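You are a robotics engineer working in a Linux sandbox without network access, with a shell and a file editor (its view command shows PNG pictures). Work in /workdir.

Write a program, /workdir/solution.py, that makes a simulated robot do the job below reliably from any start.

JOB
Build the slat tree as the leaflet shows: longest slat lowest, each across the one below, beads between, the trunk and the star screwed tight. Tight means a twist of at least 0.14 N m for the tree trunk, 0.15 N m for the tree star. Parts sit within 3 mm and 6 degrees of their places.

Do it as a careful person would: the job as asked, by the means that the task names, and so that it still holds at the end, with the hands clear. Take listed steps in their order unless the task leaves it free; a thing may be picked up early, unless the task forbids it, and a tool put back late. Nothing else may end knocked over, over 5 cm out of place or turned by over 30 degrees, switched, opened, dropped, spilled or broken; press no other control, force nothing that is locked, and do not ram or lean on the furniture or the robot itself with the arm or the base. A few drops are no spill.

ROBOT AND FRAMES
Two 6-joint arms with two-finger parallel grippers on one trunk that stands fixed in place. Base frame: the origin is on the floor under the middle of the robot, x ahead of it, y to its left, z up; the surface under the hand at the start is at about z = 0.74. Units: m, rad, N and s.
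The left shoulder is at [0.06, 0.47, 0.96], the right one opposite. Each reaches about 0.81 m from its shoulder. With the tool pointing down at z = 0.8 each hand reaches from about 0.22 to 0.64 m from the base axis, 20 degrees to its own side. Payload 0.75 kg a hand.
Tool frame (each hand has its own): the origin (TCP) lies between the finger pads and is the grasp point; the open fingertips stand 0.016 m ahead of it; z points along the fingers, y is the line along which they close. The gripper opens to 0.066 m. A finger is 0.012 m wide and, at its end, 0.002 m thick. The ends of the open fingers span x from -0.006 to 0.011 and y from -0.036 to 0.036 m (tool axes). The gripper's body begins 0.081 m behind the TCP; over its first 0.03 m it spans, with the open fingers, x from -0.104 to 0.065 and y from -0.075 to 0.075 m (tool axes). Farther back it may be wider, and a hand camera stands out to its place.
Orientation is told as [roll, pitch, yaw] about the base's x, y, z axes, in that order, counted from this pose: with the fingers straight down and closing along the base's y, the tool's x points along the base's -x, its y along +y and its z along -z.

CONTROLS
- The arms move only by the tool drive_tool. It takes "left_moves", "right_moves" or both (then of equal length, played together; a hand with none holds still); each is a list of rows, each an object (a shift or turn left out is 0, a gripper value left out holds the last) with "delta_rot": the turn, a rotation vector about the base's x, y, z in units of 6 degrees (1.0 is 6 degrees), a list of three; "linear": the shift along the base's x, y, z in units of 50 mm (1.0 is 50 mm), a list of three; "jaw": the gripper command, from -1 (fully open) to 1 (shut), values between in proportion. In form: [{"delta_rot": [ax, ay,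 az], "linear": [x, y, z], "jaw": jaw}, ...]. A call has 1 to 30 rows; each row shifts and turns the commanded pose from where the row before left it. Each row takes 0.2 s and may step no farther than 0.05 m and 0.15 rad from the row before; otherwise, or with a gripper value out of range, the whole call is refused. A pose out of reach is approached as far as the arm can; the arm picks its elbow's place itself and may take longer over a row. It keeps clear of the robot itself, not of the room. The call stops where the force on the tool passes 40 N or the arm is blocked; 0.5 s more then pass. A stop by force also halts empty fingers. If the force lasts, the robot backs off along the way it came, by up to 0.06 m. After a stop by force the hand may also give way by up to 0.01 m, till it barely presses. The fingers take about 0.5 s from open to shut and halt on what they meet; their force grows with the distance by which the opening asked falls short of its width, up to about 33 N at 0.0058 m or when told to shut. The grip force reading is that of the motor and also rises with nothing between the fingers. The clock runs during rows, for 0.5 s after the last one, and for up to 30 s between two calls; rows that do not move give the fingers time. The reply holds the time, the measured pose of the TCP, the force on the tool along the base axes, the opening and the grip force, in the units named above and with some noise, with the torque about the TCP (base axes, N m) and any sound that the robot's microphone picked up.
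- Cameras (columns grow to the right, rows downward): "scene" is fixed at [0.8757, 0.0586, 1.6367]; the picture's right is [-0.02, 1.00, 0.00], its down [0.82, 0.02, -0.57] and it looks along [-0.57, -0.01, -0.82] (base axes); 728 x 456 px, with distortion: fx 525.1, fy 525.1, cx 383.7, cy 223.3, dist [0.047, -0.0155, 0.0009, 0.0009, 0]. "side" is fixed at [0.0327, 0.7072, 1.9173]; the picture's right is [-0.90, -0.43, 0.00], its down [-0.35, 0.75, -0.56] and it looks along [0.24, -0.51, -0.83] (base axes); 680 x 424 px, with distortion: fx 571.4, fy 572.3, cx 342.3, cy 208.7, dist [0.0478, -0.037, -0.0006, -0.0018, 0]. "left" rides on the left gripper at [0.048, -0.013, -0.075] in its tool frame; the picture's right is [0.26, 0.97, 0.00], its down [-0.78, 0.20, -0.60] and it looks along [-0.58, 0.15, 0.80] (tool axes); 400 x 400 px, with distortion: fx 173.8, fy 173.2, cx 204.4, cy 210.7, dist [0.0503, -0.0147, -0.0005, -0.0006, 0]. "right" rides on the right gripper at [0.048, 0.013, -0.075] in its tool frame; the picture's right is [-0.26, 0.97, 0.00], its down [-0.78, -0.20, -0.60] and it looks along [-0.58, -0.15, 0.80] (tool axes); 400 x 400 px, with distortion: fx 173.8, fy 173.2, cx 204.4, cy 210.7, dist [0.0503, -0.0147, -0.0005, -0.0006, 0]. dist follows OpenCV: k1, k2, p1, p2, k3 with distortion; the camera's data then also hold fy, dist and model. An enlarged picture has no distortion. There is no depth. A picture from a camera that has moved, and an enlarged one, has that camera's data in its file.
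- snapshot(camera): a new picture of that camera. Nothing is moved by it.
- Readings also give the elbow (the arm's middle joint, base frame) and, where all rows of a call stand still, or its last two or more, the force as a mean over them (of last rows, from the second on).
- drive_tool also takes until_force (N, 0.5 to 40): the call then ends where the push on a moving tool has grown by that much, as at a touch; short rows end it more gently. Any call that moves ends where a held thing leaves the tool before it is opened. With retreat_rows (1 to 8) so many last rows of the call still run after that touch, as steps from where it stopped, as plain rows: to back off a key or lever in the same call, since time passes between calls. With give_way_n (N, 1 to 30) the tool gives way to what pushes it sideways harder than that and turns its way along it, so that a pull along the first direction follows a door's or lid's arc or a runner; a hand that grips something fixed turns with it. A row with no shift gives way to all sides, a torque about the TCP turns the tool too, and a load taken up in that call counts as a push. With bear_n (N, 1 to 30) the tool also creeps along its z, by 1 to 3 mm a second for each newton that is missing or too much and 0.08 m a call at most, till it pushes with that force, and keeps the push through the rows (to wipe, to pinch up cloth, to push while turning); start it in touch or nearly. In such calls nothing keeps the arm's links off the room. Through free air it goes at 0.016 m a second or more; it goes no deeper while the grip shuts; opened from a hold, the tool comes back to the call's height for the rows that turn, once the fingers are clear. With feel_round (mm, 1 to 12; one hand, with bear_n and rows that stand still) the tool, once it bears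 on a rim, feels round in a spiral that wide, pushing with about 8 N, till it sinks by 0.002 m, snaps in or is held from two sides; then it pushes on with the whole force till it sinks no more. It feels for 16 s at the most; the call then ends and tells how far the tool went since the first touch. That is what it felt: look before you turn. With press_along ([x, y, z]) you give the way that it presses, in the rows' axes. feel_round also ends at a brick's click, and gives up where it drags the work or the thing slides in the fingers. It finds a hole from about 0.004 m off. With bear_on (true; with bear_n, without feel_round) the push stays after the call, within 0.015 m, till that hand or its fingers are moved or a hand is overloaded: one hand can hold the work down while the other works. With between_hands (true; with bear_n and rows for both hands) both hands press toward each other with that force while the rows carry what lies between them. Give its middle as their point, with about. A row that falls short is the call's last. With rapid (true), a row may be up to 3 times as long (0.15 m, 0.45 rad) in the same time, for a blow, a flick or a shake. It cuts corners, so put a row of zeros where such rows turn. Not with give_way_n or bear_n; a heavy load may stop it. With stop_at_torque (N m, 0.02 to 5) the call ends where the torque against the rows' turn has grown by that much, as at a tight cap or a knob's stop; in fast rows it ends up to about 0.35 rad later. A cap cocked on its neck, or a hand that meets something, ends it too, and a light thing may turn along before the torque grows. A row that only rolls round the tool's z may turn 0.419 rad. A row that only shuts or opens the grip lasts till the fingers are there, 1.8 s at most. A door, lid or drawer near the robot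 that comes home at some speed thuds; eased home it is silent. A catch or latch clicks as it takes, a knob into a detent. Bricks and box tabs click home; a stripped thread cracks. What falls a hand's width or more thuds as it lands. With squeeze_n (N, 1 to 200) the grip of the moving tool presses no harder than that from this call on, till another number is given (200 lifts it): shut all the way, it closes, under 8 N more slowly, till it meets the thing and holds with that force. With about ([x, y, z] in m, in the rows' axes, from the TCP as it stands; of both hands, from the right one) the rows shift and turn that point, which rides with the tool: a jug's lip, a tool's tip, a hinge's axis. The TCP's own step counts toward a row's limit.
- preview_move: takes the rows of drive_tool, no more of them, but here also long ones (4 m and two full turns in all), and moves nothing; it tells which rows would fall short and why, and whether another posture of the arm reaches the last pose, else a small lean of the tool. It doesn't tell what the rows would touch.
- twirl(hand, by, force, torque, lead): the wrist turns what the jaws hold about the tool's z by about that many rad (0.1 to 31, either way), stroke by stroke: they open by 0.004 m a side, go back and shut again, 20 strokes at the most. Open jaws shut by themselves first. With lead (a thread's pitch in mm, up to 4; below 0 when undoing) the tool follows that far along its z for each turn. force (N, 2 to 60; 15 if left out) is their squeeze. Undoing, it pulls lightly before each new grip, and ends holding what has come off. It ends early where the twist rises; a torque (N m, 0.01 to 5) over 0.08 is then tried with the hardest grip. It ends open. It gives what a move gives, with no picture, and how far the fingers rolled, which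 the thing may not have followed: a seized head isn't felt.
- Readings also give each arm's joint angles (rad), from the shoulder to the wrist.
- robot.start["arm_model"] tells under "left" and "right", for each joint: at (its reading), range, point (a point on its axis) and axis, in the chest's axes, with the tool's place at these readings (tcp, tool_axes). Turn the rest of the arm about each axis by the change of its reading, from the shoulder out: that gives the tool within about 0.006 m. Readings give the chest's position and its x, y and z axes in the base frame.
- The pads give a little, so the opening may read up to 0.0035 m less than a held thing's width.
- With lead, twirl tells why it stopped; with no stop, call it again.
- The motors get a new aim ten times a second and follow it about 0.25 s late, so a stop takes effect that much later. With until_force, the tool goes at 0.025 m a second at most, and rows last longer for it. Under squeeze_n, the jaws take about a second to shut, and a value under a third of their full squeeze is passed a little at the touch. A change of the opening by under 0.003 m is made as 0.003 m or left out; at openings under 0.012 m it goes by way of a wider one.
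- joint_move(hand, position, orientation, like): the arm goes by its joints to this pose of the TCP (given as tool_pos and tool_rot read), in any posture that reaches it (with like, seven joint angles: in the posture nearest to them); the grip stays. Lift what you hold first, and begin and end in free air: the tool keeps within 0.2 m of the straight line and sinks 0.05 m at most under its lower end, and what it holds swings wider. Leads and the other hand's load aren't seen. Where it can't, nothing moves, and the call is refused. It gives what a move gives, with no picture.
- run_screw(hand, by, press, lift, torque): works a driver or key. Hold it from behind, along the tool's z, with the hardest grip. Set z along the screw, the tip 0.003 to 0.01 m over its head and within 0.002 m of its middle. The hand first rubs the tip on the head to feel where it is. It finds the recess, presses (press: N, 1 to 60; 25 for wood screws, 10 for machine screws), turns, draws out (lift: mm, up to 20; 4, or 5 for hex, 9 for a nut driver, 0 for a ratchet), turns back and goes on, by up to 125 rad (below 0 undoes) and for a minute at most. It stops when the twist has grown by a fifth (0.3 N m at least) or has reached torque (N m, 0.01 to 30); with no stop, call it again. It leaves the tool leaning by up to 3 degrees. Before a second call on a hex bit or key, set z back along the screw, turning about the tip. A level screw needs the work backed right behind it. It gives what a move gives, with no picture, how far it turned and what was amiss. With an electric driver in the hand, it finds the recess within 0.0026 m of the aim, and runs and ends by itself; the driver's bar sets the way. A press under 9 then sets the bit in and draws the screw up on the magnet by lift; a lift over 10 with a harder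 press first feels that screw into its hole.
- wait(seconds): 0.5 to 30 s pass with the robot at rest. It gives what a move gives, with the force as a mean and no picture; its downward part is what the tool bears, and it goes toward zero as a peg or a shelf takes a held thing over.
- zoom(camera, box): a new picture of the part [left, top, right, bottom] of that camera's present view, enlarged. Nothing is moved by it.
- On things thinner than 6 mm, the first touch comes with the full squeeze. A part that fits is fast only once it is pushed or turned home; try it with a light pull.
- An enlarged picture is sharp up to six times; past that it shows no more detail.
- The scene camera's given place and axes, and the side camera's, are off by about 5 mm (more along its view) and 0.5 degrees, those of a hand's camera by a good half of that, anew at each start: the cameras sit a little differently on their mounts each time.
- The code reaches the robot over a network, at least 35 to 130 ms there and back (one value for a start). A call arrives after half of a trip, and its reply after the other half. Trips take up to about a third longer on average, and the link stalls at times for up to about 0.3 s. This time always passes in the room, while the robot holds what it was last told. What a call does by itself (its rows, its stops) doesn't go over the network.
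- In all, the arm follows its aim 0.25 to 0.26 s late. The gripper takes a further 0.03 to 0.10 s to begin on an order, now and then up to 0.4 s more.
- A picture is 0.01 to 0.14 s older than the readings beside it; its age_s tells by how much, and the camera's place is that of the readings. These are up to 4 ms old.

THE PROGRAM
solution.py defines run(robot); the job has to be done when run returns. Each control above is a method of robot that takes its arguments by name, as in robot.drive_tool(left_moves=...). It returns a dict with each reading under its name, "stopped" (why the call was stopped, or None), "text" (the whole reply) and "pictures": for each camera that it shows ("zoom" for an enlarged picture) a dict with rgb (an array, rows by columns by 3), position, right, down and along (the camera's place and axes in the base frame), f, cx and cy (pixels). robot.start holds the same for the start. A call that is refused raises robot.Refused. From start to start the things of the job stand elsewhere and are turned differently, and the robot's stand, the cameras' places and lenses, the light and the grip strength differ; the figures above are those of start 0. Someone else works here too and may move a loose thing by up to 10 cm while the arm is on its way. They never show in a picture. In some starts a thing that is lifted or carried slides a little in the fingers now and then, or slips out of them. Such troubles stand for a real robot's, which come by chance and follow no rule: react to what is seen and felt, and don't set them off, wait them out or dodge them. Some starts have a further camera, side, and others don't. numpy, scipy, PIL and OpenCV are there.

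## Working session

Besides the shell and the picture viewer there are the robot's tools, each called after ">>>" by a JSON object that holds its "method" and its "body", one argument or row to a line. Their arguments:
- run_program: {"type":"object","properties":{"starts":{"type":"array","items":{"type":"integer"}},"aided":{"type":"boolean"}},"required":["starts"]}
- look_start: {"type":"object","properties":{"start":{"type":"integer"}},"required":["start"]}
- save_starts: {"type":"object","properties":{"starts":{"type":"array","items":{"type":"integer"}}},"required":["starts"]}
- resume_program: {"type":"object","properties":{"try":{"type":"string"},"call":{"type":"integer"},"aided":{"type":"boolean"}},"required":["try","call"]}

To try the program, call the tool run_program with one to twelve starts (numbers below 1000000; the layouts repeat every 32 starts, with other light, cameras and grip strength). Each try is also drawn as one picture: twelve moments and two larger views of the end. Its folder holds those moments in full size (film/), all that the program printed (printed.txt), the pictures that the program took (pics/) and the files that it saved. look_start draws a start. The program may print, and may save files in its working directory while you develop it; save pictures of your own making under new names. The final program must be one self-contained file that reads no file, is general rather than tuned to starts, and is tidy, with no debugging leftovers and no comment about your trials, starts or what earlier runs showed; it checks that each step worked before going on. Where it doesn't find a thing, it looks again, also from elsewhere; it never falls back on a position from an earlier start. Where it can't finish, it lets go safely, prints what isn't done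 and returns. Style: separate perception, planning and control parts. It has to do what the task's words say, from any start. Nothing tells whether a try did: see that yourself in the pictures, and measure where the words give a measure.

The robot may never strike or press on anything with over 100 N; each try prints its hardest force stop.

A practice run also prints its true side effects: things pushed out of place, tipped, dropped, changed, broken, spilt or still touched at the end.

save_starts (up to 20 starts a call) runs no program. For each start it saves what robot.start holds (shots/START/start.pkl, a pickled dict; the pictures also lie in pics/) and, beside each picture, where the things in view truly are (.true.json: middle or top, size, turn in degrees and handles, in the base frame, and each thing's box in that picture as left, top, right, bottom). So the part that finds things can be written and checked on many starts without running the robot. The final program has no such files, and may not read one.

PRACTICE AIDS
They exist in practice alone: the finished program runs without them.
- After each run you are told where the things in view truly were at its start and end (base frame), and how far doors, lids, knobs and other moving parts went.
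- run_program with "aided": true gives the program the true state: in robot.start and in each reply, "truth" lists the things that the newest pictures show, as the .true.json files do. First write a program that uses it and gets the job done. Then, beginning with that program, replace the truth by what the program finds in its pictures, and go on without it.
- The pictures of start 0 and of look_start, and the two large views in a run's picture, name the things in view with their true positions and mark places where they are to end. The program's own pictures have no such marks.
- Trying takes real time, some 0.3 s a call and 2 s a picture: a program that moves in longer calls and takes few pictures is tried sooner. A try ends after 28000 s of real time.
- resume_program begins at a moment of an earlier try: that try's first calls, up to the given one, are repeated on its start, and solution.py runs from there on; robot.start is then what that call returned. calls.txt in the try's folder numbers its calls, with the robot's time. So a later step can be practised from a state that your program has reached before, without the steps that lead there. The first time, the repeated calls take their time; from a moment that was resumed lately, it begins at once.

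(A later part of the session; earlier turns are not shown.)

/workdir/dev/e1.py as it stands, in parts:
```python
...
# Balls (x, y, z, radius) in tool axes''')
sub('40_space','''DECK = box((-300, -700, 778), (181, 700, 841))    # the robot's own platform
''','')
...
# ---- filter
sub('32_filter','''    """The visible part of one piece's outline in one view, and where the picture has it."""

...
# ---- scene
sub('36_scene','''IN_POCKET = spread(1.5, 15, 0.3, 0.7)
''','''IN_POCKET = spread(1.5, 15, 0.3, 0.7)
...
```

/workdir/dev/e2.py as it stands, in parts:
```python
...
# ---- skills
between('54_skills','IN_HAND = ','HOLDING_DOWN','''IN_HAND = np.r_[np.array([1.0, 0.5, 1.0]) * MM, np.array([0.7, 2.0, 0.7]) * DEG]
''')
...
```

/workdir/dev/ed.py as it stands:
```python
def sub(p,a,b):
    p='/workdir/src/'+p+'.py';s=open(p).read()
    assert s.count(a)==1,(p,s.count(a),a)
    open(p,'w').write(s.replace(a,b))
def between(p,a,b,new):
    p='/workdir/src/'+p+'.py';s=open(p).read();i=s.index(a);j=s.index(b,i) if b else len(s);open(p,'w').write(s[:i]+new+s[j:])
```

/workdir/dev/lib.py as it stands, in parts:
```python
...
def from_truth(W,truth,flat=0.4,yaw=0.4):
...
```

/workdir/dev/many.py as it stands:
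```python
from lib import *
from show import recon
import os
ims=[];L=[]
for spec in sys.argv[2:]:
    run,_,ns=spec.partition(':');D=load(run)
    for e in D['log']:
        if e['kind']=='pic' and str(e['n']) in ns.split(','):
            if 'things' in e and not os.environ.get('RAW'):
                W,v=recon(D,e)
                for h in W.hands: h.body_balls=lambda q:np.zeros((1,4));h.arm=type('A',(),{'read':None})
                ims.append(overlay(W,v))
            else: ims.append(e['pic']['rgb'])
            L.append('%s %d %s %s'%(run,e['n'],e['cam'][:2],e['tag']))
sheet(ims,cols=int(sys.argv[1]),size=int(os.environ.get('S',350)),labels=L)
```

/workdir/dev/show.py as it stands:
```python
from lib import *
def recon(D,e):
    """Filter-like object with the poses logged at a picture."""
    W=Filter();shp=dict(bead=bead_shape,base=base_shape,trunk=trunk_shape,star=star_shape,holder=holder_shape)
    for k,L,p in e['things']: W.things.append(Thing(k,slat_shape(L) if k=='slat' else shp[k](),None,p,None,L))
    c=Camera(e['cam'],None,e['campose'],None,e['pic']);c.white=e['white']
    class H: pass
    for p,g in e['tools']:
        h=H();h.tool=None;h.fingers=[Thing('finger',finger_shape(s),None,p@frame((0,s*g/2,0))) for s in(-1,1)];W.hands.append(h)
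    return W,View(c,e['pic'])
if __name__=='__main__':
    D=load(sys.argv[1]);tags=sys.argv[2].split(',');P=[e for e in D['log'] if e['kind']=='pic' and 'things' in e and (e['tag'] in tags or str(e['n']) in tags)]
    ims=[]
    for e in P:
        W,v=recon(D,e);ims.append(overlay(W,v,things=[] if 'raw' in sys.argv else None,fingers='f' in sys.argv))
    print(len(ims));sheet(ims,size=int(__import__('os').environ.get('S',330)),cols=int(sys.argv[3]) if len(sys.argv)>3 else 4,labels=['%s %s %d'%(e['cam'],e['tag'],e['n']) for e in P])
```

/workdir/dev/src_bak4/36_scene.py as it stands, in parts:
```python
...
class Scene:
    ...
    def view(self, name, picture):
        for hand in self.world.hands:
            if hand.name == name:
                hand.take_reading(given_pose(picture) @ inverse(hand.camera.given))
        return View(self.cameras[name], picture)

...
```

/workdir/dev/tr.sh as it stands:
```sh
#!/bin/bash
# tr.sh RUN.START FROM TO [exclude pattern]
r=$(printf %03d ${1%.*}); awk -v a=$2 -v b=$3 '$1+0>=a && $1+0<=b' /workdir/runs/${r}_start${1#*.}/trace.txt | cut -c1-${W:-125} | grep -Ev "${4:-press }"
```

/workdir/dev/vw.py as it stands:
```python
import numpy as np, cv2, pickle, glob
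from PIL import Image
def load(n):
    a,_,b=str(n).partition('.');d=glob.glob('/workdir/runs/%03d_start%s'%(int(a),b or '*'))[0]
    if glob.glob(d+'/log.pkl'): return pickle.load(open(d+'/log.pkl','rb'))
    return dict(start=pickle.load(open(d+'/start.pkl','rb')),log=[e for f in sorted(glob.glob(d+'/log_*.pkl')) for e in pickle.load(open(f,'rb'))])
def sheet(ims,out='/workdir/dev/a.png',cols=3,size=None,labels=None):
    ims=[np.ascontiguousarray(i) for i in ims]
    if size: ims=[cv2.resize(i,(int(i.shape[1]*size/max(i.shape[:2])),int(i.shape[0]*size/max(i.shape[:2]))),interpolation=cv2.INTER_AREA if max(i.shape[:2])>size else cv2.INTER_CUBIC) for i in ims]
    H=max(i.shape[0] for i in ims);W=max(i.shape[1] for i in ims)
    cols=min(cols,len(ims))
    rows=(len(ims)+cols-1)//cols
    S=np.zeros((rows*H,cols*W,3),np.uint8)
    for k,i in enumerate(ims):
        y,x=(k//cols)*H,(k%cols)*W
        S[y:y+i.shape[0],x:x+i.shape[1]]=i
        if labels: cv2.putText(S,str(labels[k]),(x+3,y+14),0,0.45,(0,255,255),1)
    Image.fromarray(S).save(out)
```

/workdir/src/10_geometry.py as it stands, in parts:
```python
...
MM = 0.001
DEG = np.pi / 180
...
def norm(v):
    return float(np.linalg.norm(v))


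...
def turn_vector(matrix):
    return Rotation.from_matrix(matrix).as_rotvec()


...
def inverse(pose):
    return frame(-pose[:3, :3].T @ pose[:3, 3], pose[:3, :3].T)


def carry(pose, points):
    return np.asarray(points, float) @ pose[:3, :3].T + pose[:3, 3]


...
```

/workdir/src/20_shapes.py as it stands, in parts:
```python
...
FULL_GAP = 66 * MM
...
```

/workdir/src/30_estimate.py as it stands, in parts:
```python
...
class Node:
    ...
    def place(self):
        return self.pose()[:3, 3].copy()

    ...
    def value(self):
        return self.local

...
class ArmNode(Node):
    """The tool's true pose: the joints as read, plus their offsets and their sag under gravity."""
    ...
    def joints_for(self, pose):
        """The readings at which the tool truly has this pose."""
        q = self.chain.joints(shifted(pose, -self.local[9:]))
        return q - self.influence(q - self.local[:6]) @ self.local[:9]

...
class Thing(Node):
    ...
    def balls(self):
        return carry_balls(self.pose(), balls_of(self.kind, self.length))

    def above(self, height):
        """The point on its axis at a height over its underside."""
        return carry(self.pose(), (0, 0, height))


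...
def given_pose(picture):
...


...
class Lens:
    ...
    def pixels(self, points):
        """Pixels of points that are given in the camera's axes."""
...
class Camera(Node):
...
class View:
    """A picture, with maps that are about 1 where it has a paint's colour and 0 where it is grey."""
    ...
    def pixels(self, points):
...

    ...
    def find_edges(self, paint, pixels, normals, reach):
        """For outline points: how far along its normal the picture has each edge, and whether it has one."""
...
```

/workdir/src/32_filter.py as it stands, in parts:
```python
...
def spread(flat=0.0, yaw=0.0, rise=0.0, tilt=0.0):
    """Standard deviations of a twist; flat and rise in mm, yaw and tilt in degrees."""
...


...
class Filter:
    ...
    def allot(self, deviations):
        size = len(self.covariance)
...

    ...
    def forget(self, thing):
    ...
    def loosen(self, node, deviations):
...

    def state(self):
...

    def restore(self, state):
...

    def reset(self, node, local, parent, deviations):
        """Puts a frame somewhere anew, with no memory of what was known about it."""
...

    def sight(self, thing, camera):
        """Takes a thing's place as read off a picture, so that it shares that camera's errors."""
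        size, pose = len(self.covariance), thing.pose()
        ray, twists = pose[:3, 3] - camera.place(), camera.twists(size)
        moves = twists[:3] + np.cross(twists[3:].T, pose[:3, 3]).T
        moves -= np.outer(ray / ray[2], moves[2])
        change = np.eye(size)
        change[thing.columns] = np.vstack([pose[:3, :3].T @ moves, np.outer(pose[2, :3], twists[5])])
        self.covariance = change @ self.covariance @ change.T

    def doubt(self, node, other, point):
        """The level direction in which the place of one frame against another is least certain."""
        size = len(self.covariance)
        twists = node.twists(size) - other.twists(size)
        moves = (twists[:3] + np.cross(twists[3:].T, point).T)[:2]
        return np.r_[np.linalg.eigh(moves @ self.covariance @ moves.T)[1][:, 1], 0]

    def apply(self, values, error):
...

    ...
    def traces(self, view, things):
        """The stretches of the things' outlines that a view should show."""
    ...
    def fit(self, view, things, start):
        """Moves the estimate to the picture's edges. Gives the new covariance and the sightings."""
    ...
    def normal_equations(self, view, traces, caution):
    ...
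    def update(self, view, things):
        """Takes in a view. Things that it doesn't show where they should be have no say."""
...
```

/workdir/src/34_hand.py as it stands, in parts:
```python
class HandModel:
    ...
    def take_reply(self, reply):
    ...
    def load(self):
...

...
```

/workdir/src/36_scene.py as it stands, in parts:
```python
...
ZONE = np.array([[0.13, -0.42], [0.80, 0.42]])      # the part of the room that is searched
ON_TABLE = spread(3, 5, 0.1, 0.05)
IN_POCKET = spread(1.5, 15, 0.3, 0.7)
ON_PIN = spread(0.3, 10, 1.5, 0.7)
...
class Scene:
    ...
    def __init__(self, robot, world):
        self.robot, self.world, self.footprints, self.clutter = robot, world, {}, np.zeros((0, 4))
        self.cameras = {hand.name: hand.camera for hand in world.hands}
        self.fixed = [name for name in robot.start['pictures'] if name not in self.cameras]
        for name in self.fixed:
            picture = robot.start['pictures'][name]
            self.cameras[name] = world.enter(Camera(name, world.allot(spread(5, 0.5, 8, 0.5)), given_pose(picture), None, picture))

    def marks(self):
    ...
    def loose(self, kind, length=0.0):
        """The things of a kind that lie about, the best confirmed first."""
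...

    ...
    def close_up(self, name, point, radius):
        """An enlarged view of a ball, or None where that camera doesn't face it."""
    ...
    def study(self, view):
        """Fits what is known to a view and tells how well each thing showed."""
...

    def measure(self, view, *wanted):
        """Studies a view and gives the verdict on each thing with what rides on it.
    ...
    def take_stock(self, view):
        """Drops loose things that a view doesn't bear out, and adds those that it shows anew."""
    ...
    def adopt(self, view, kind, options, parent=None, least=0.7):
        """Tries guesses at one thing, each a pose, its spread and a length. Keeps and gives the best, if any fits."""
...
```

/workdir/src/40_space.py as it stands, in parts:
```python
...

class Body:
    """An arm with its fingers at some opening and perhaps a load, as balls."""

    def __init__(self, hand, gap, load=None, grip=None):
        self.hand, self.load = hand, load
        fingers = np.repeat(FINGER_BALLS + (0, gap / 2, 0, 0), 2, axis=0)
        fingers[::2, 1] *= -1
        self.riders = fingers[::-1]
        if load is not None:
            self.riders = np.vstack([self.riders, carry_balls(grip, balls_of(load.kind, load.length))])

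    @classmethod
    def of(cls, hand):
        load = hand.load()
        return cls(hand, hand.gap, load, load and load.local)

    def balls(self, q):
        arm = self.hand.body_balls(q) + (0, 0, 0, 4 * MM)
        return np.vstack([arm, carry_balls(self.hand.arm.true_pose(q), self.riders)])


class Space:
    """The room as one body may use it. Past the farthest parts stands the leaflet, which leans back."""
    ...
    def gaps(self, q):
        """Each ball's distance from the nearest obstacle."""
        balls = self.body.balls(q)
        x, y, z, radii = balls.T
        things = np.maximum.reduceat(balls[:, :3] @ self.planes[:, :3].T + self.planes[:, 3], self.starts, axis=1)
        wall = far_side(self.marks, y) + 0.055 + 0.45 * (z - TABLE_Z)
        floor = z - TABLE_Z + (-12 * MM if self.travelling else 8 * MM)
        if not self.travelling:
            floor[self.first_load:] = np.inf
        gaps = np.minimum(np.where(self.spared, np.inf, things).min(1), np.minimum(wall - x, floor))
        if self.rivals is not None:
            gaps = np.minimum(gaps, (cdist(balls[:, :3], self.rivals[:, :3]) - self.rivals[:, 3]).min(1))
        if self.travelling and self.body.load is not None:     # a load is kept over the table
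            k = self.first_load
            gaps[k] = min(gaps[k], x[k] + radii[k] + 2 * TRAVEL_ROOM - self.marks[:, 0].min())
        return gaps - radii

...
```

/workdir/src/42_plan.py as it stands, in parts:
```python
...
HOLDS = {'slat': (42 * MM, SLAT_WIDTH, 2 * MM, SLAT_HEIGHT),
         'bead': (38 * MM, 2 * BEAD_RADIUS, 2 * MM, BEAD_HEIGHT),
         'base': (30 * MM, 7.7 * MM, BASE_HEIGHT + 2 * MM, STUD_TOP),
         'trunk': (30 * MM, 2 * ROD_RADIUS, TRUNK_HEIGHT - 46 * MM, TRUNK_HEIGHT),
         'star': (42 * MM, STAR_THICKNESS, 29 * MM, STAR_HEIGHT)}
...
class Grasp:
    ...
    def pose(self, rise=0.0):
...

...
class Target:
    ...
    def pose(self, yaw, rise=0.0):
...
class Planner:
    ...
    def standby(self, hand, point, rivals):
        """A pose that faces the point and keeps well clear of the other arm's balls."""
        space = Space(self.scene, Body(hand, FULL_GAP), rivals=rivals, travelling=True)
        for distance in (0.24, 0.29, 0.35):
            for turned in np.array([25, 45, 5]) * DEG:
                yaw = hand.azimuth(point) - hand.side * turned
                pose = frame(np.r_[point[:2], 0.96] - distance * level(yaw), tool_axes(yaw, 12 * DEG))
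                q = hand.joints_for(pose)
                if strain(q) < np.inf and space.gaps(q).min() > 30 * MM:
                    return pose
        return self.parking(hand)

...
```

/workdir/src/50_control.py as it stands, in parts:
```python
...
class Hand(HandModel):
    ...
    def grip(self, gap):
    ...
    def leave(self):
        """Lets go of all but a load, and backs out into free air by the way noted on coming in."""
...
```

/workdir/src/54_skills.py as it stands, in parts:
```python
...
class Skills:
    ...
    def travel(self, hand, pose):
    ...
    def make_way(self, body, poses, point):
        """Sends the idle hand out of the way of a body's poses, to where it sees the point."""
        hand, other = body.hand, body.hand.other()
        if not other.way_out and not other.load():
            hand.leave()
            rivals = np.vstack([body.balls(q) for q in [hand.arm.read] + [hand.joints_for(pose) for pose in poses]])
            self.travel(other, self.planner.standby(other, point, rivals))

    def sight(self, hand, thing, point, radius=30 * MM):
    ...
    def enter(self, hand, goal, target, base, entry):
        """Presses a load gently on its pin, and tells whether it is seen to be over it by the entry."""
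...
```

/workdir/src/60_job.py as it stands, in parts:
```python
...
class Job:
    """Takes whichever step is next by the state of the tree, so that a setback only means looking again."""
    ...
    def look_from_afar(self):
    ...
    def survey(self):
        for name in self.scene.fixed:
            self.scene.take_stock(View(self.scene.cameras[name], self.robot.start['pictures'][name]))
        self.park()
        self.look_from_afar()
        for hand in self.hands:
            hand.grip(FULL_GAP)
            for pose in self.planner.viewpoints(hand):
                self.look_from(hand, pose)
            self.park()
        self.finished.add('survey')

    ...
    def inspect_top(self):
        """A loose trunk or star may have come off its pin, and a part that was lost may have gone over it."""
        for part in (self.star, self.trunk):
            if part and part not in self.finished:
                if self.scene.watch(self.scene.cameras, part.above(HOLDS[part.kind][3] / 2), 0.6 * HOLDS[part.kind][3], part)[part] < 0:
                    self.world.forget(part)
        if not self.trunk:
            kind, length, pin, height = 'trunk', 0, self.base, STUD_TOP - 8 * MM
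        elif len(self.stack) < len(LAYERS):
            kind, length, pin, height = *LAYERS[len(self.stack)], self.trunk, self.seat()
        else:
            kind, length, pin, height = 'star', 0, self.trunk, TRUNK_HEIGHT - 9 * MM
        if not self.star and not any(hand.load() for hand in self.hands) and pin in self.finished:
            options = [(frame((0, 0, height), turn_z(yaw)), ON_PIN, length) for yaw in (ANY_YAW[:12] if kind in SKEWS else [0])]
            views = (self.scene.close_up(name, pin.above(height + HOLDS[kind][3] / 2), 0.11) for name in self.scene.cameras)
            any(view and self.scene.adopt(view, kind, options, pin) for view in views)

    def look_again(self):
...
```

View /workdir/dev/a.png

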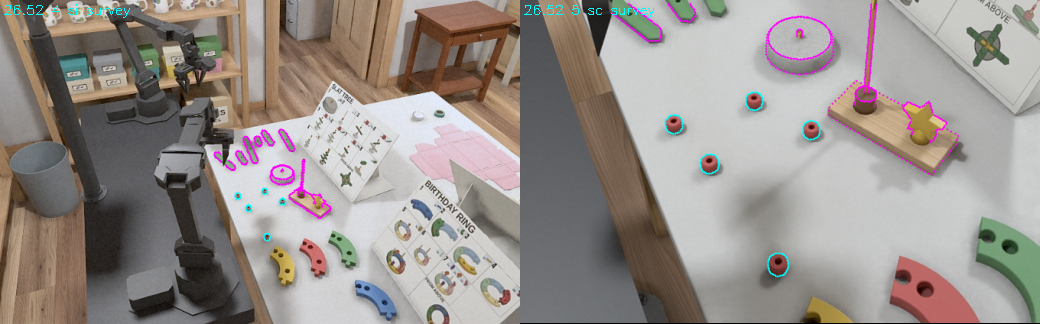

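```bash
cd /workdir/dev; cat lib.py | head -30 | cut -c1-160; cat > sv.py <<'EOF'
"""sv.py RUN.START... : replays the survey's pictures; prints the base's error after each stage (env PATCH = code to exec)."""
from lib import *
import glob,os,sys
exec(os.environ.get('PATCH',''))
def folder(n):
    a,_,b=str(n).partition('.');return glob.glob('/workdir/runs/%03d_start%s'%(int(a),b or '*'))[0]
class End(BaseException): pass
class R:
    def __init__(s,d):
        s.start=pickle.load(open(d+'/start.pkl','rb'));s.log=pickle.load(open(d+'/log_00.pkl','rb'));s.k=0;s.truth=s.start.get('truth')
def play(run):
    r=R(folder(run));j=Job(r);S=j.scene;out=[]
    def err():
        T=[t for t in r.start['truth'] if t['name']=='cast stone base'];b=S.loose('base')
        if not T or not b: return '-'
        c=b[0].columns;sd=np.sqrt(np.trace(j.world.covariance[np.ix_(c[:2],c[:2])]))
        return '%.0f/%.0f'%(norm((np.array(T[0]['centre'])-b[0].place())[:2])/MM,sd/MM)
    for name in S.fixed: S.take_stock(View(S.cameras[name],r.start['pictures'][name]))
    out.append(err());n=0
    for e in r.log:
        if e['tag']!='survey': break
        if e['kind']=='move':
            for h in j.hands: h.take_reply(e['r'])
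        else:
            before=[t for t in j.world.things if len(t.witnesses)>1]
            v=View(S.cameras[e['cam']],e['pic']);S.take_stock(v);out.append(e['cam'][:2]+err())
    print(run,' '.join(out),'n=%d'%len(j.world.things),flush=True)
for a in sys.argv[1:]: play(a)
EOF
export OMP_NUM_THREADS=1; (python sv.py 26.52 25.52 26.50 26.56 26.57 26.60 > /tmp/a.txt & python sv.py 26.62 26.63 26.64 26.65 26.67 26.68 26.69 > /tmp/b.txt; wait); cat /tmp/a.txt /tmp/b.txt
```

```text
import glob,pickle,sys,numpy as np,cv2
from vw import load,sheet
for _f in sorted(glob.glob('/workdir/src/[1-6]*.py')): exec(compile(open(_f).read(),_f,'exec'))
np.set_printoptions(precision=2,suppress=True,linewidth=200)
def overlay(W,view,things=None,scale=1,fingers=False,gamma=0.75):
    im=(255*np.clip(view.rgb/255,0,1)**gamma).astype(np.uint8)
    if scale!=1: im=cv2.resize(im,None,fx=scale,fy=scale,interpolation=cv2.INTER_CUBIC)
    im=np.ascontiguousarray(im)
    def dot(p,c): cv2.circle(im,tuple(int(v) for v in np.round((p+.5)*scale-.5)),1 if scale>1 or view.lens.focal[0]>400 else 0,c,-1)
    for t in W.traces(view,W.things if things is None else things):
        for p in view.pixels(carry(t.thing.pose(),t.points)): dot(p,(255,0,255) if t.piece.paint!='red' else (0,255,255))
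    if fingers:
        for h in W.hands:
            for f in h.fingers:
                for s in f.solids:
                    for p in view.pixels(carry(f.pose(),outline(view,f,s)[0])): dot(p,(255,255,0))
    return im
def from_truth(W,truth,flat=0.4,yaw=0.4):
    for t in truth:
        n=t['name'];z=TABLE_Z;L=0
        if n=='tree slat': L=t['size'][0];k,sh='slat',slat_shape(L)
        elif n=='barrel bead': k,sh='bead',bead_shape()
        elif n=='cast stone base': k,sh='base',base_shape()
        elif n=='tree trunk': k,sh,z='trunk',trunk_shape(),TABLE_Z+TRUNK_SEAT
        elif n=='tree star': k,sh,z='star',star_shape(),TABLE_Z+STAR_SEAT
        elif n=='trunk holder': k,sh='holder',holder_shape()
        else: continue
        W.enter(Thing(k,sh,W.allot(spread(flat,yaw,0.05,0.03)),frame(t['centre'][:2]+[z],turn_z(t['yaw']*DEG)),None,L))
26.52 20/10 sc24/9 si26/9 sc42/4 sc43/4 sc42/3 sc42/3 le41/3 le40/3 le40/3 le40/3 ri40/3 ri39/3 ri39/3 ri38/3 n=17
25.52 20/10 sc24/9 si27/9 sc39/5 sc41/4 sc41/3 sc41/3 le40/3 le40/3 le40/3 le37/3 ri37/2 ri37/2 ri36/2 ri36/2 n=15
26.50 3/6 sc3/6 si4/5 sc7/4 sc8/4 sc8/3 sc8/3 le8/3 le8/3 le7/3 le7/3 ri7/3 ri7/3 ri6/2 ri7/2 n=15
26.56 5/6 sc4/4 si4/4 sc7/3 sc9/3 sc9/3 sc10/2 le9/2 le10/2 le9/2 le9/2 ri9/2 ri9/2 ri9/2 ri9/2 n=15
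26.57 1/6 sc0/5 si0/5 sc2/5 sc3/5 sc3/4 sc3/4 le2/4 le2/4 le1/3 le1/3 ri2/3 ri2/3 ri4/3 ri4/2 n=15
26.60 8/7 sc8/6 si8/6 sc10/5 sc12/5 sc12/5 sc12/5 le11/5 le11/5 le8/4 le7/4 ri7/3 ri7/3 ri5/3 ri5/3 n=15
26.62 2/7 sc2/6 si3/5 sc9/4 sc10/4 sc13/4 sc13/4 le13/4 le13/4 le9/3 le9/2 ri9/2 ri9/2 ri6/2 ri5/2 n=15
26.63 8/6 sc8/5 si8/5 sc4/4 sc4/4 sc3/4 sc3/4 le3/4 le4/4 le7/3 le6/3 ri6/3 ri6/3 ri7/3 ri7/3 n=15
26.64 13/9 sc15/8 si16/8 sc20/7 sc17/6 sc23/4 sc22/4 le19/4 le19/4 le10/3 le10/3 ri10/3 ri10/3 ri9/2 ri8/2 n=15
26.65 9/8 sc9/7 si9/7 sc11/5 sc12/5 sc10/4 sc10/4 le9/4 le9/4 le9/3 le8/3 ri8/3 ri8/3 ri6/3 ri6/2 n=15
26.67 5/8 sc5/7 si6/7 sc5/7 sc6/6 sc8/5 sc8/5 le6/5 le6/5 le4/4 le4/4 ri4/3 ri4/3 ri4/3 ri3/3 n=15
26.68 5/6 sc5/6 si4/6 sc12/4 sc12/4 sc12/4 sc12/4 le12/3 le12/3 le9/3 le8/3 ri8/3 ri8/3 ri6/2 ri6/2 n=15
26.69 2/6 sc2/5 si3/5 sc13/4 sc13/4 sc14/4 sc14/4 le13/3 le14/3 le14/3 le14/2 ri14/2 ri14/2 ri14/2 ri14/2 n=15
```

```bash
cd /workdir/dev; cat > sw.py <<'EOF'
"""Which things pull the scene camera? Things at their true places; compare camera fits."""
from lib import *
import glob,os,sys
exec(os.environ.get('PATCH',''))
def folder(n):
    a,_,b=str(n).partition('.');return glob.glob('/workdir/runs/%03d_start%s'%(int(a),b or '*'))[0]
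class R:
    def __init__(s,d): s.start=pickle.load(open(d+'/start.pkl','rb'));s.log=pickle.load(open(d+'/log_00.pkl','rb'))
for run in sys.argv[1:]:
    r=R(folder(run));j=Job(r);S=j.scene;W=j.world;cam=S.cameras['scene']
    from_truth(W,r.start['truth'],0.3,0.4)
    Z=[e for e in r.log if e['tag']=='survey' and e['kind']=='pic' and e['cam']=='scene'][:5]
    for e in r.log[:3]:
        if e['kind']=='move':
            for h in j.hands: h.take_reply(e['r'])
    W.loosen(cam,spread(10,1,10,1))
    for e in Z: W.update(View(cam,e['pic']),W.things)
    d=inverse(cam.given)@cam.local
    print(run,'true cam err',d[:3,3]/MM,turn_vector(d[:3,:3])/DEG,'dist %.2f'%norm(cam.place()-(0.4,0,0.74)))
    true=cam.local.copy();st=W.state()
    for kinds in (['slat'],['bead'],['base'],['holder'],['trunk'],['star'],['slat','bead','base','holder','trunk','star']):
        W.restore((st[0],st[1].copy()));W.reset(cam,true.copy(),None,spread(5,.5,8,.5))
        T=[t for t in W.things if t.kind in kinds]
        for t in T: W.reset(t,t.local,None,spread(30,5,0.1,0.05) if t.kind not in('trunk','star') else spread(30,15,0.3,0.7))
        p0=np.mean([t.place() for t in T],0)
        for e in Z[1:]:
            v=View(cam,e['pic']);W.covariance=W.fit(v,T,np.zeros(len(W.covariance)))[0] if False else W.covariance
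            # small reach: use tight association but wide prior
            tr=None;vals=[n.value() for n in W.nodes];err=np.zeros(len(W.covariance))
            tr=W.traces(v,T)
            for t in tr:
                px=v.pixels(carry(t.thing.pose(),t.points));t.reach=np.full(len(px),3.)+t.blur;o,t.found=v.find_edges(t.piece.paint,px,t.normals,t.reach);t.targets=px+t.normals*o[:,None]
            for _ in range(4):
                I,p=W.normal_equations(v,tr,0.3);C=np.linalg.solve(np.eye(len(I))+W.covariance@I,W.covariance);err=C@(I@err-p);W.apply(vals,err)
            W.covariance=(C+C.T)/2
        d=inverse(true)@cam.local
        print('   ','+'.join(k[:2] for k in kinds),(np.mean([t.place() for t in T],0)-p0)[:2]/MM,d[:3,3]/MM,turn_vector(d[:3,:3])/DEG)
EOF
export OMP_NUM_THREADS=1; python sw.py 26.52 26.69 26.68
```

```text
26.52 true cam err [-2.65 -0.28 -1.67] [-0.11  0.53 -0.24] dist 0.98
    sl [-0.03  0.01] [ -0.22  -4.29 -11.26] [-0.23  0.08 -0.16]
    be [ 0.77 11.12] [  0.1   -3.17 -11.11] [ 0.45 -0.15  0.18]
    ba [ 3.54 -0.66] [-0.24 -0.58 -1.62] [ 0.01  0.21 -0.29]
    ho [3.59 1.82] [-0.06  0.74  1.48] [ 0.18  0.13 -0.14]
    tr [ 1.55 -0.3 ] [ 0.34  0.16 -2.8 ] [0.06 0.05 0.01]
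    st [ 0.2  -0.61] [-0.02 -0.13 -0.31] [-0.03  0.02 -0.03]
    sl+be+ba+ho+tr+st [ 1.21 -0.61] [-0.29 -0.76 -6.12] [-0.01  0.1  -0.22]
26.69 true cam err [-0.69  2.03 12.97] [ 0.02 -0.16  0.28] dist 0.91
    sl [2.57 0.77] [-1.02 -0.54 -3.48] [ 0.07  0.11 -0.49]
    be [8.07 0.67] [  0.52  -5.14 -10.58] [0.2 0.2 0.1]
    ba [0.72 0.41] [0.05 0.19 0.09] [0.04 0.   0.01]
    ho [ 3.5  -1.69] [-0.19  0.75  1.08] [ 0.01  0.17 -0.29]
    tr [ 1.26 -2.4 ] [-0.71 -0.98 -6.06] [-0.03  0.09  0.02]
    st [3.29 0.13] [-0.03 -0.98 -1.57] [ 0.05  0.04 -0.04]
    sl+be+ba+ho+tr+st [3.71 0.72] [-0.72 -2.14 -1.44] [-0.01  0.11 -0.24]
26.68 true cam err [-2.56 -1.88 -4.51] [-0.02  0.13  0.09] dist 1.26
    sl [ 0.15 -0.95] [-0.07 -1.42 -1.55] [-0.07  0.01 -0.05]
    be [ 0.38 11.46] [ 0.36 -2.67 -8.1 ] [ 0.28 -0.07  0.17]
    ba [ 1.24 -0.83] [-0.07  0.52  0.86] [ 0.01  0.05 -0.1 ]
    ho [2.02 1.76] [-0.07 -0.34 -0.7 ] [ 0.05  0.05 -0.1 ]
    tr [1.74 0.95] [ 0.29 -0.22 -0.95] [0.03 0.05 0.  ]
    st [0.08 0.26] [-0.12 -0.17  0.09] [-0.01  0.   -0.07]
    sl+be+ba+ho+tr+st [ 1.61 -1.33] [-0.05 -1.91 -3.76] [-0.1   0.07 -0.1 ]
```

```bash
cd /workdir/dev; export OMP_NUM_THREADS=1; PATCH='
_u=Filter.update
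def upd(s,v,T):
    T=list(T);b=[t for t in s.things if t.kind=="base"];p=b[0].place() if b else None;c0=v.camera.pose()
    r=_u(s,v,T)
    if b and norm(b[0].place()-p)>1.2*MM:
        d=inverse(c0)@v.camera.pose()
        print("   ",v.camera.name,v.lens.distortion is None,[t.kind+("%d"%(t.length/MM)) for t in T] if len(T)<3 else len(T),(b[0].place()-p)[:2]/MM,d[:3,3]/MM,turn_vector(d[:3,:3])/DEG, [round(t.length/MM) for t in s.things if t.length],[round(slant(t.pose())/DEG,1) for t in s.things if t.kind in ("trunk","star")])
    return r
Filter.update=upd' python sv.py 26.52 26.69 | cut -c1-200
```

```text
    scene False ['slat140'] [1.59 3.37] [ 0.16 -0.45 -0.64] [ 0.13 -0.01  0.05] [140] []
    scene False ['slat90'] [0.84 3.17] [-0.06 -0.26 -0.63] [ 0.12 -0.03  0.02] [140, 90] []
    scene False ['slat190'] [1.32 3.35] [-0.02 -0.08 -0.34] [ 0.14 -0.01  0.01] [140, 90, 190] []
    side False 12 [3.88 4.38] [ 3.07  1.21 -9.74] [ 0.34 -0.21  0.39] [140, 90, 190] [0.3, 0.3]
    scene False 13 [2.1  2.19] [ 0.17 -0.81  0.5 ] [ 0.07  0.05 -0.06] [140, 90, 190, 165] [0.3, 0.3]
    side False 15 [1.38 1.88] [-0.01  0.74 -1.71] [ 0.08  0.02 -0.01] [140, 90, 190, 165, 65, 115] [0.3, 0.2]
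    scene True 15 [ 7.49 13.98] [-0.03 -7.54 10.39] [ 0.19  0.01 -0.2 ] [140, 90, 190, 165, 65, 115] [0.5, 0.1]
    left False 15 [ 0.77 -1.05] [10.56  6.41  5.66] [ 0.66 -0.93 -0.87] [140, 90, 165, 65, 115, 190] [0.4, 0.3]
    right False 19 [ 0.26 -1.61] [-5.73  1.12 -2.63] [-0.02 -0.55 -0.74] [165, 65, 115, 65, 165] [0.3, 0.3]
26.52 20/10 sc24/9 si26/9 sc42/4 sc43/4 sc42/3 sc42/3 le41/3 le40/3 le40/3 le40/3 ri40/3 ri39/3 ri39/3 ri38/3 n=17
    scene False ['slat90'] [2.09 1.68] [ 0.09 -0.42 -0.54] [ 0.08 -0.01  0.04] [90] []
    scene False ['slat65'] [2.05 1.33] [ 0.05 -0.19 -0.33] [0.08 0.01 0.  ] [90, 65] []
    scene False ['slat190'] [1.46 1.6 ] [-0.01 -0.18 -0.26] [ 0.08 -0.02  0.03] [90, 65, 190] []
    scene False ['slat115'] [1.28 0.89] [ 0.01 -0.08 -0.14] [ 0.05  0.   -0.  ] [90, 65, 190, 115] []
    scene False ['slat165'] [1.15 0.63] [-0.  0. -0.] [ 0.05  0.01 -0.02] [90, 65, 190, 115, 165] []
    side False 13 [-3.58  0.44] [-0.77 -1.16 -7.81] [-0.27 -0.03 -0.1 ] [90, 65, 190, 115, 165] [0.2, 0.1]
    scene True 15 [10.1   1.25] [ 2.15 -5.68  9.02] [-0.05  0.25  0.16] [90, 65, 190, 115, 165, 140] [0.2, 0.2]
    left False 15 [ 0.15 -1.65] [-0.78 -1.21 -0.13] [-0.14 -0.1  -0.13] [90, 65, 190, 115, 165, 140] [0.2, 0.1]
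26.69 2/6 sc2/5 si3/5 sc13/4 sc13/4 sc14/4 sc14/4 le13/3 le14/3 le14/3 le14/2 ri14/2 ri14/2 ri14/2 ri14/2 n=15
```

```bash
cd /workdir/dev; cat > /tmp/e3.py <<'EOF'
from ed import *
between('32_filter',"    def sight(self, thing, camera):","    def doubt(",'''    def drift(self, thing, camera):
        """How a thing on the table moves with each of a camera's errors if it is to stay put in the picture."""
        pose, twists = thing.pose(), camera.twists(len(self.covariance))
        ray, moves = pose[:3, 3] - camera.place(), twists[:3] + np.cross(twists[3:].T, pose[:3, 3]).T
        moves -= np.outer(ray / ray[2], moves[2])
        return np.vstack([pose[:3, :3].T @ moves, np.outer(pose[2, :3], twists[5])])

    def sight(self, thing, camera):
        """Takes a thing's place as read off a picture, so that it shares that camera's errors."""
        change = np.eye(len(self.covariance))
        change[thing.columns] = self.drift(thing, camera)
        self.covariance = change @ self.covariance @ change.T

    def shake(self, camera, deviations):
        """Adds doubt about a camera's pose, and about the places of all things with it."""
        moves = np.eye(len(self.covariance))
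        for thing in self.things:
            moves[thing.columns] = self.drift(thing, camera)
        moves = moves[:, camera.columns] * deviations
        self.covariance += moves @ moves.T

''')
sub('36_scene',"""            self.cameras[name] = world.enter(Camera(name, world.allot(spread(5, 0.5, 8, 0.5)), given_pose(picture), None, picture))
""","""            deviations = spread(0.5, 0.1, 8, 0.05) if name == 'scene' else 1.5 * MOUNTING
            self.cameras[name] = world.enter(Camera(name, world.allot(deviations), given_pose(picture), None, picture))

    def release(self):
        \"\"\"From afar a camera's errors can't be told from the parts' looks, so the scene camera is first taken as given.\"\"\"
        self.world.shake(self.cameras['scene'], MOUNTING)
        for camera in (self.cameras[name] for name in self.fixed if name != 'scene'):
            self.world.loosen(camera, 1.5 * MOUNTING)
        for thing in self.world.things:
            self.world.loosen(thing, spread(0.5, 0.3))
""")
sub('36_scene',"ON_TABLE = spread(3, 5, 0.1, 0.05)\n","MOUNTING = spread(5, 0.5, 8, 0.5)                   # of a fixed camera\nON_TABLE = spread(3, 5, 0.1, 0.05)\n")
sub('60_job',"""        self.look_from_afar()
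        for hand in self.hands:
            hand.grip(FULL_GAP)""","""        self.look_from_afar()
        self.scene.release()
        for hand in self.hands:
            hand.grip(FULL_GAP)""")
s=open('sv.py').read()
s=s.replace("""            before=[t for t in j.world.things if len(t.witnesses)>1]
""","""            if e['cam'] in('left','right') and not n and hasattr(S,'release') and not os.environ.get('OLD'): n=1;S.release()
            c0=S.cameras[e['cam']].pose();k0=set(j.world.things)
""").replace("out.append(e['cam'][:2]+err())","out.append(e['cam'][:2]+err()+('(%.0f%s)'%(norm(S.cameras[e['cam']].place()-c0[:3,3])/MM,'+'*len(set(j.world.things)-k0)) if e['cam'] in('left','right') else ''))")
s=s.replace("print(run,' '.join(out)","print(run,' '.join(out[-9:])")
open('sv.py','w').write(s)
EOF
PYTHONPATH=. python /tmp/e3.py; export OMP_NUM_THREADS=1; (python sv.py 26.52 25.52 26.50 26.56 26.57 26.60 > /tmp/a.txt & python sv.py 26.62 26.63 26.64 26.65 26.67 26.68 26.69 > /tmp/b.txt; wait); cat /tmp/a.txt /tmp/b.txt
```

```text
26.52 sc7/2 le5/9(8) le5/8(4) le10/5(9) le9/5(1) ri9/4(5) ri9/4(1) ri8/4(2) ri8/4(3) n=15
25.52 sc7/2 le5/9(8) le5/8(4) le11/5(12) le11/5(1) ri11/4(6) ri11/4(1) ri9/4(3) ri9/3(2) n=15
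26.50 sc1/1 le8/9(7) le8/8(4) le2/6(8) le3/5(1) ri3/5(3) ri3/4(1) ri5/4(4) ri5/3(1) n=15
26.56 sc9/1 le8/8(15) le3/7(7) le9/5(10) le10/4(0) ri10/4(6) ri10/4(2) ri11/4(9) ri11/4(1) n=15
26.57 sc12/1 le8/8(8) le7/8(2) le7/5(9) le6/4(2) ri6/4(6) ri7/4(1) ri9/3(4) ri9/3(3) n=15
26.60 sc8/1 le4/10(4) le2/9(0) le2/5(2) le2/5(1) ri2/4(9) ri3/4(2) ri2/3(4) ri3/3(2) n=15
26.62 sc7/2 le7/9(10) le7/8(5) le5/5(5) le5/5(1) ri5/4(3) ri4/4(3) ri4/3(4) ri4/3(2) n=15
26.63 sc11/1 le3/9(7) le5/8(5) le11/6(9) le7/5(5) ri7/5(6) ri7/5(5) ri9/4(6) ri8/4(2) n=15
26.64 sc12/2 le2/8(7) le4/7(2) le4/4(4) le3/4(1) ri3/4(9) ri3/4(3) ri4/3(4) ri5/3(2) n=15
26.65 sc6/1 le2/9(5) le5/8(2) le7/6(9) le6/5(1) ri5/5(9) ri4/4(4) ri6/4(5) ri5/3(2) n=15
26.67 sc9/2 le4/10(2) le6/9(3) le5/7(2) le6/6(1) ri5/5(4) ri5/5(2) ri5/4(1) ri5/4(2) n=15
26.68 sc3/2 le6/11(5) le4/9(1) le4/5(5) le4/4(1) ri3/4(12) ri3/4(3) ri3/3(3) ri2/3(2) n=15
26.69 sc7/1 le8/9(12) le11/8(4) le9/5(2) le11/4(2) ri10/4(12) ri10/4(0) ri11/4(2) ri11/4(2) n=15
```

```bash
cd /workdir/dev; cat > /tmp/e4.py <<'EOF'
from ed import *
between('36_scene',"    def study(self, view):","    def measure(self",'''    def study(self, view):
        """Fits what is known to a view and tells how well each thing showed. If most are amiss, it may be the camera."""
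        def count(sightings):
            known = [sighting for thing, sighting in sightings.items() if thing.parent is None and len(thing.witnesses) > 1]
            return sum(sighting.seen for sighting in known), sum(sighting.missing for sighting in known)

        for thing in self.world.things:
            self.world.loosen(thing, spread(0.05, 0.03))
        before = self.world.state()
        sightings = self.world.update(view, self.world.things)
        seen, missing = count(sightings)
        if missing > max(seen, 2):
            after, carrier = self.world.state(), view.camera.parent
            self.world.restore(before)
            columns = carrier.parent.columns if carrier else view.camera.columns
            self.world.covariance[columns, columns] += (ArmNode.SPREAD / 2 if carrier else MOUNTING) ** 2
            again = self.world.update(view, self.world.things)
            if count(again)[0] > max(seen + 1, 2 * count(again)[1]):
                return again
            self.world.restore(after)
        return sightings

''')
EOF
PYTHONPATH=. python /tmp/e4.py; export OMP_NUM_THREADS=1; PATCH='
_t=Scene.take_stock;N=[0]
def ts(s,v):
    if v.camera.name=="right":
        N[0]+=1
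        if N[0]%4==3: a=v.camera.parent.parent;a.local=a.local+np.r_[2*DEG,1*DEG,0,0,3*DEG,np.zeros(7)]
    _t(s,v)
Scene.take_stock=ts' python sv.py 26.52 26.50 26.56; grep -n "SETBACK" ../runs/026_start65/trace.txt | head -2; W=140 ./tr.sh 26.65 395 470 "press " | sed -n '/pick G(left slat140/,/add_layer/p' | tail -28
```

```text
26.52 sc7/2 le5/9(8) le5/8(4) le10/5(9) le9/5(1) ri9/4(5) ri9/4(1) ri9/4(3) ri8/4(5) n=15
26.50 sc1/1 le8/9(7) le8/8(4) le2/6(8) le3/5(1) ri3/5(3) ri3/4(1) ri3/4(4) ri4/4(1) n=15
26.56 sc9/1 le8/8(15) le3/7(7) le9/5(10) le10/4(0) ri10/4(6) ri10/4(2) ri10/4(7) ri10/4(3) n=15
312: 430   703    SETBACK the slat slipped out of the left hand
735: 857  1363    SETBACK not all slats are to be seen in their places
 419   682   pick G(left slat140 lean15 off0 c0.86)
 423   693    . le 0.4mm 0.1deg sl6 sl9 0.1s
 425   695    . le 0.2mm 0.1deg sl6 sl9 0.1s
 429   701    holds (True, 0.023)
 430   703    !! stopped in row 5 (left hand): the held thing left the tool; the commanded pose is now the measured one []
 430   703    SETBACK the slat slipped out of the left hand
 430   703  recover 1
 430   703   look_again
 432   712    locate_tree
 434   712     . scz 0.6mm 0.0deg ho7 ba9 sl9 sl9 sl9 be9 be9 be9 be9 st9 tr9 0.5s
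 434   712    inspect_top
 439   712    . sc 0.1mm 0.0deg ho9 ba9 sl9 sl9 sl9 sl9 sl9 be9 be9 be9 st9 tr9 SL0 0.6s
 439   712    . si 0.4mm 0.0deg ho9 ba9 sl9 sl9 sl9 sl9 sl9 be9 be9 be9 st7 tr8 sl9 sl9 0.3s
 440   712    . scz 0.2mm 0.0deg ho7 ba9 sl9 sl9 sl9 be9 be9 be9 st9 tr9 SL0 sl9 0.5s
 441   712    . scz 0.1mm 0.0deg ho9 ba9 sl9 sl9 sl9 sl9 sl9 be9 tr9 SL0 sl9 0.5s
 442   712    . scz 0.0mm 0.0deg ho7 ba9 sl9 sl9 sl9 be9 be9 st9 tr9 SL0 sl9 0.4s
 443   712    . scz 0.0mm 0.0deg ho6 sl9 sl9 sl9 0.1s
 443   712    = holder(3,4) base(3,4) slat165(3,3) slat115(3,3) slat65(3,3) slat190(3,3) slat90(3,3) bead(3,3) bead(3,4) bead(3,3) bead(3,4)
 443   712  square 4
 444   712   . riz 0.2mm 0.1deg ba9 sl9 sl9 SL0 0.3s
 444   712     again sl9(41) SL0(-50)
 444   712     again SL0(-50)
 445   712   . scz 0.1mm 0.0deg ho9 ba8 sl9 sl9 be9 be9 be9 be3? tr9 SL0 sl9 0.6s
 445   712     again SL0(-131)
 446   712   . siz 0.5mm 0.0deg ho9 ba6 sl9 sl9 be9 be9 be9 tr9 sl9 sl9 0.2s
 446   712   measure_slats [1.2 0.5]
 446   712  add_layer
```

```bash
cd /workdir/dev; S=400 python many.py 4 26.65:435,436,437,438 2>&1 | tail -3; W=140 ./tr.sh 26.69 150 330 "press | \. " | tail -32
```

```text
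 254   379  recover 1
 257   385   put_aside right
 259   394   look_again
 261   398    inspect_top
 267   398    = holder(3,4) base(3,4) slat90(3,3) slat65(3,3) slat190(3,3) slat115(3,3) slat165(3,3) bead(3,4) bead(3,4) bead(3,4) bead(3,4)
 267   398  set_trunk
 267   398   hold_down left base -1.6 0.977
 268   402    SETBACK the left hand has no free way
 268   402  recover 2
 268   402   put_aside right
 268   402    set_down right
 284   433   look_again
 286   441    inspect_top
 296   441    = holder(3,4) base(3,4) slat90(3,3) slat65(3,3) slat190(3,3) slat115(3,3) slat165(3,3) bead(3,4) bead(3,4) bead(3,4) bead(3,4)
 296   441  set_trunk
 297   448   pick G(right trunk lean25 off0 c0.52)
 307   464    holds (True, 0.0048)
 310   466    = ('gap 4.8', 'in hand', '[-3.7 -0.7 -2.6]', '[ 0.2 -0.5 -0.1]')
 310   466   hold_down left base -1.6 0.977
 311   468    SETBACK the left hand has no free way
 311   468  recover 3
 311   468   put_aside right
 313   482   look_again
 315   487    inspect_top
 321   487    = holder(3,4) base(3,4) slat90(3,3) slat65(3,3) slat190(3,3) slat115(3,3) slat165(3,3) bead(3,4) bead(3,4) bead(3,4) bead(3,4)
 321   487  set_trunk
 321   487   hold_down left base -1.6 0.977
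 322   490    SETBACK the left hand has no free way
 322   490  recover 4
 322   490   put_aside right
 323   506   look_again
 325   510    inspect_top
```

View /workdir/dev/a.png

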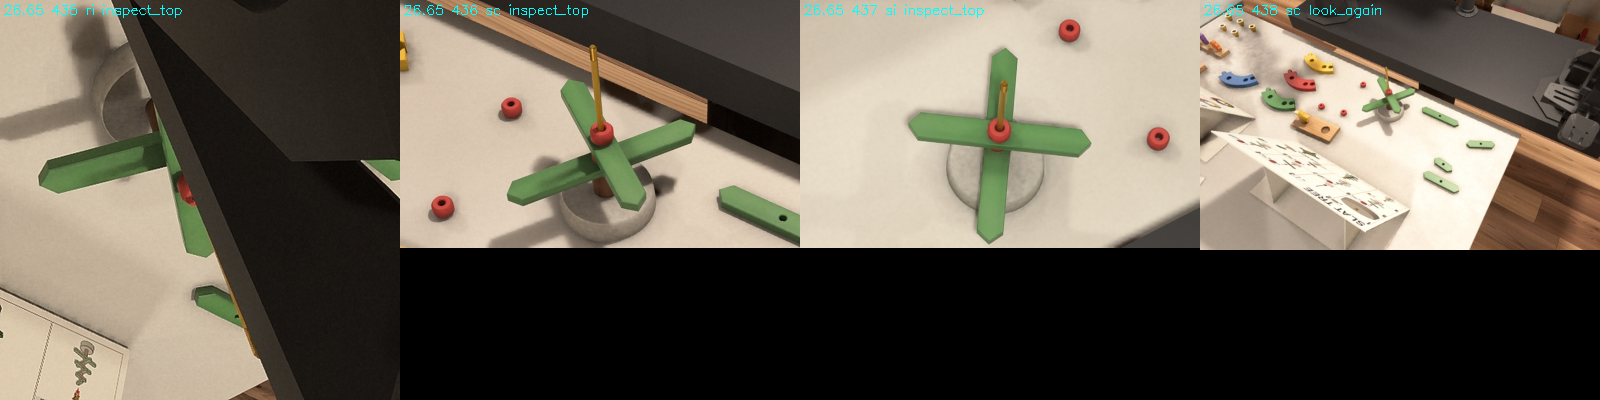

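```bash
cd /workdir/dev; cat > /tmp/e5.py <<'EOF'
from ed import *
sub('60_job',"""            views = (self.scene.close_up(name, pin.above(height + HOLDS[kind][3] / 2), 0.11) for name in self.scene.cameras)
            any(view and self.scene.adopt(view, kind, options, pin) for view in views)
""","""            views = [self.scene.close_up(name, pin.above(height + HOLDS[kind][3] / 2), 0.11) for name in self.scene.cameras]
            part = next(filter(None, (self.scene.adopt(view, kind, options, pin) for view in views if view)), None)
            if part and sum(self.scene.measure(view)[part] for view in views) < 1:      # from above, a lower slat can feign it
                self.world.forget(part)
""")
sub('54_skills','''        """Sends the idle hand out of the way of a body's poses, to where it sees the point."""
        hand, other = body.hand, body.hand.other()
        if not other.way_out and not other.load():
            hand.leave()
            rivals = np.vstack([body.balls(q) for q in [hand.arm.read] + [hand.joints_for(pose) for pose in poses]])
            self.travel(other, self.planner.standby(other, point, rivals))
''','''        """Sends the other hand out of the way of a body's poses, to where it sees the point; a loaded one only at need."""
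        hand, other = body.hand, body.hand.other()
        if not other.way_out:
            hand.leave()
            rivals = np.vstack([body.balls(q) for q in [hand.arm.read] + [hand.joints_for(pose) for pose in poses]])
            if not other.load() or clearances(Body.of(other).balls(other.arm.read), rivals).min() < 30 * MM:
                self.travel(other, self.planner.standby(other, point, rivals))
''')
sub('40_space','''class Body:''','''def clearances(balls, others):
    """Each ball's distance from the nearest of some others."""
    return (cdist(balls[:, :3], others[:, :3]) - others[:, 3]).min(1) - balls[:, 3]


class Body:''')
sub('40_space',"gaps = np.minimum(gaps, (cdist(balls[:, :3], self.rivals[:, :3]) - self.rivals[:, 3]).min(1))","gaps = np.minimum(gaps, clearances(balls, self.rivals) + radii)")
sub('42_plan',"space = Space(self.scene, Body(hand, FULL_GAP), rivals=rivals, travelling=True)","space = Space(self.scene, Body.of(hand) if hand.load() else Body(hand, FULL_GAP), rivals=rivals, travelling=True)")
EOF
PYTHONPATH=. python /tmp/e5.py; W=120 ./tr.sh 26.69 150 254 " \. |again" | sed -n '/thread right/,$p' | head -48;
```

```text
 182   299   thread right base 0.0025
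 196   315    line_up (True, '[ 0.7  0.2 -0.6]')
 197   317    press right [ 0.7  0.2 -2.4] lag [ 0.3  0.4 -1.3] z 775.8
 198   318    press right [ 0.3  0.4 -2.7] lag [-0.   0.4 -0.8] z 772.6
 199   320    press right [-0.  -0.  -3.5] lag [ 0.7  0.2 -0.8] z 769.1
 201   320    enter (False, '[-1.3  4.3 -6.4]')
 210   330    line_up (True, '[ 0.1  0.  -4. ]')
 211   331    press right [ 0.1  0.  -3.4] lag [-0.6 -0.7 -0.6] z 777.5
 212   332    press right [-1.2 -1.  -1.1] lag [-2.6 -2.4 -1.5] z 777.3
 213   334    press right [-2.3 -2.4 -0.5] lag [-3.1 -3.2 -2.4] z 777.7
 214   335    press right [-0.8 -1.4 -1.1] lag [-3.2 -3.9 -3.4] z 777.7
 215   336    press right [-0.4 -0.6 -2.4] lag [-3.  -4.  -5.7] z 777.6
 216   338    press right [-0.2 -0.7 -2.4] lag [-3.1 -4.8 -8.2] z 777.7
 217   339    press right [-0.4 -1.4 -1.3] lag [-2.9 -5.3 -9.2] z 777.5
 218   340    press right [-0.3 -1.5 -1.2] lag [ -3.3  -5.7 -10.7] z 777.9
 219   342    press right [-0.8 -1.  -1.5] lag [ -3.6  -5.7 -11.9] z 777.6
 221   342    enter (np.False_, '[0.8 0.6 1.8]')
 233   356    line_up (True, '[-0.  -0.4 -2.7]')
 234   358    press right [-0.  -0.4 -2.9] lag [ 0.4  0.3 -3.1] z 779.1
 235   359    press right [-0.1 -0.7 -2.5] lag [-0.1 -0.6 -5.5] z 779.0
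 236   360    press right [-0.8 -1.3 -1.3] lag [-0.5 -1.4 -6.8] z 779.0
 237   361    press right [-1.  -1.5 -0.8] lag [-0.5 -1.7 -7.3] z 778.7
 238   362    press right [-0.3 -0.7 -2.4] lag [-0.5 -2.2 -9.6] z 778.6
 239   364    press right [-0.3 -0.7 -2.3] lag [ -0.9  -2.8 -11.9] z 778.7
 241   364    enter (np.False_, '[3.9 9.5 2.5]')
 254   379    line_up (False, '[ 1.8  0.  -3.1]')
 254   379    SETBACK the trunk does not go over its pin
 254   379  recover 1
```

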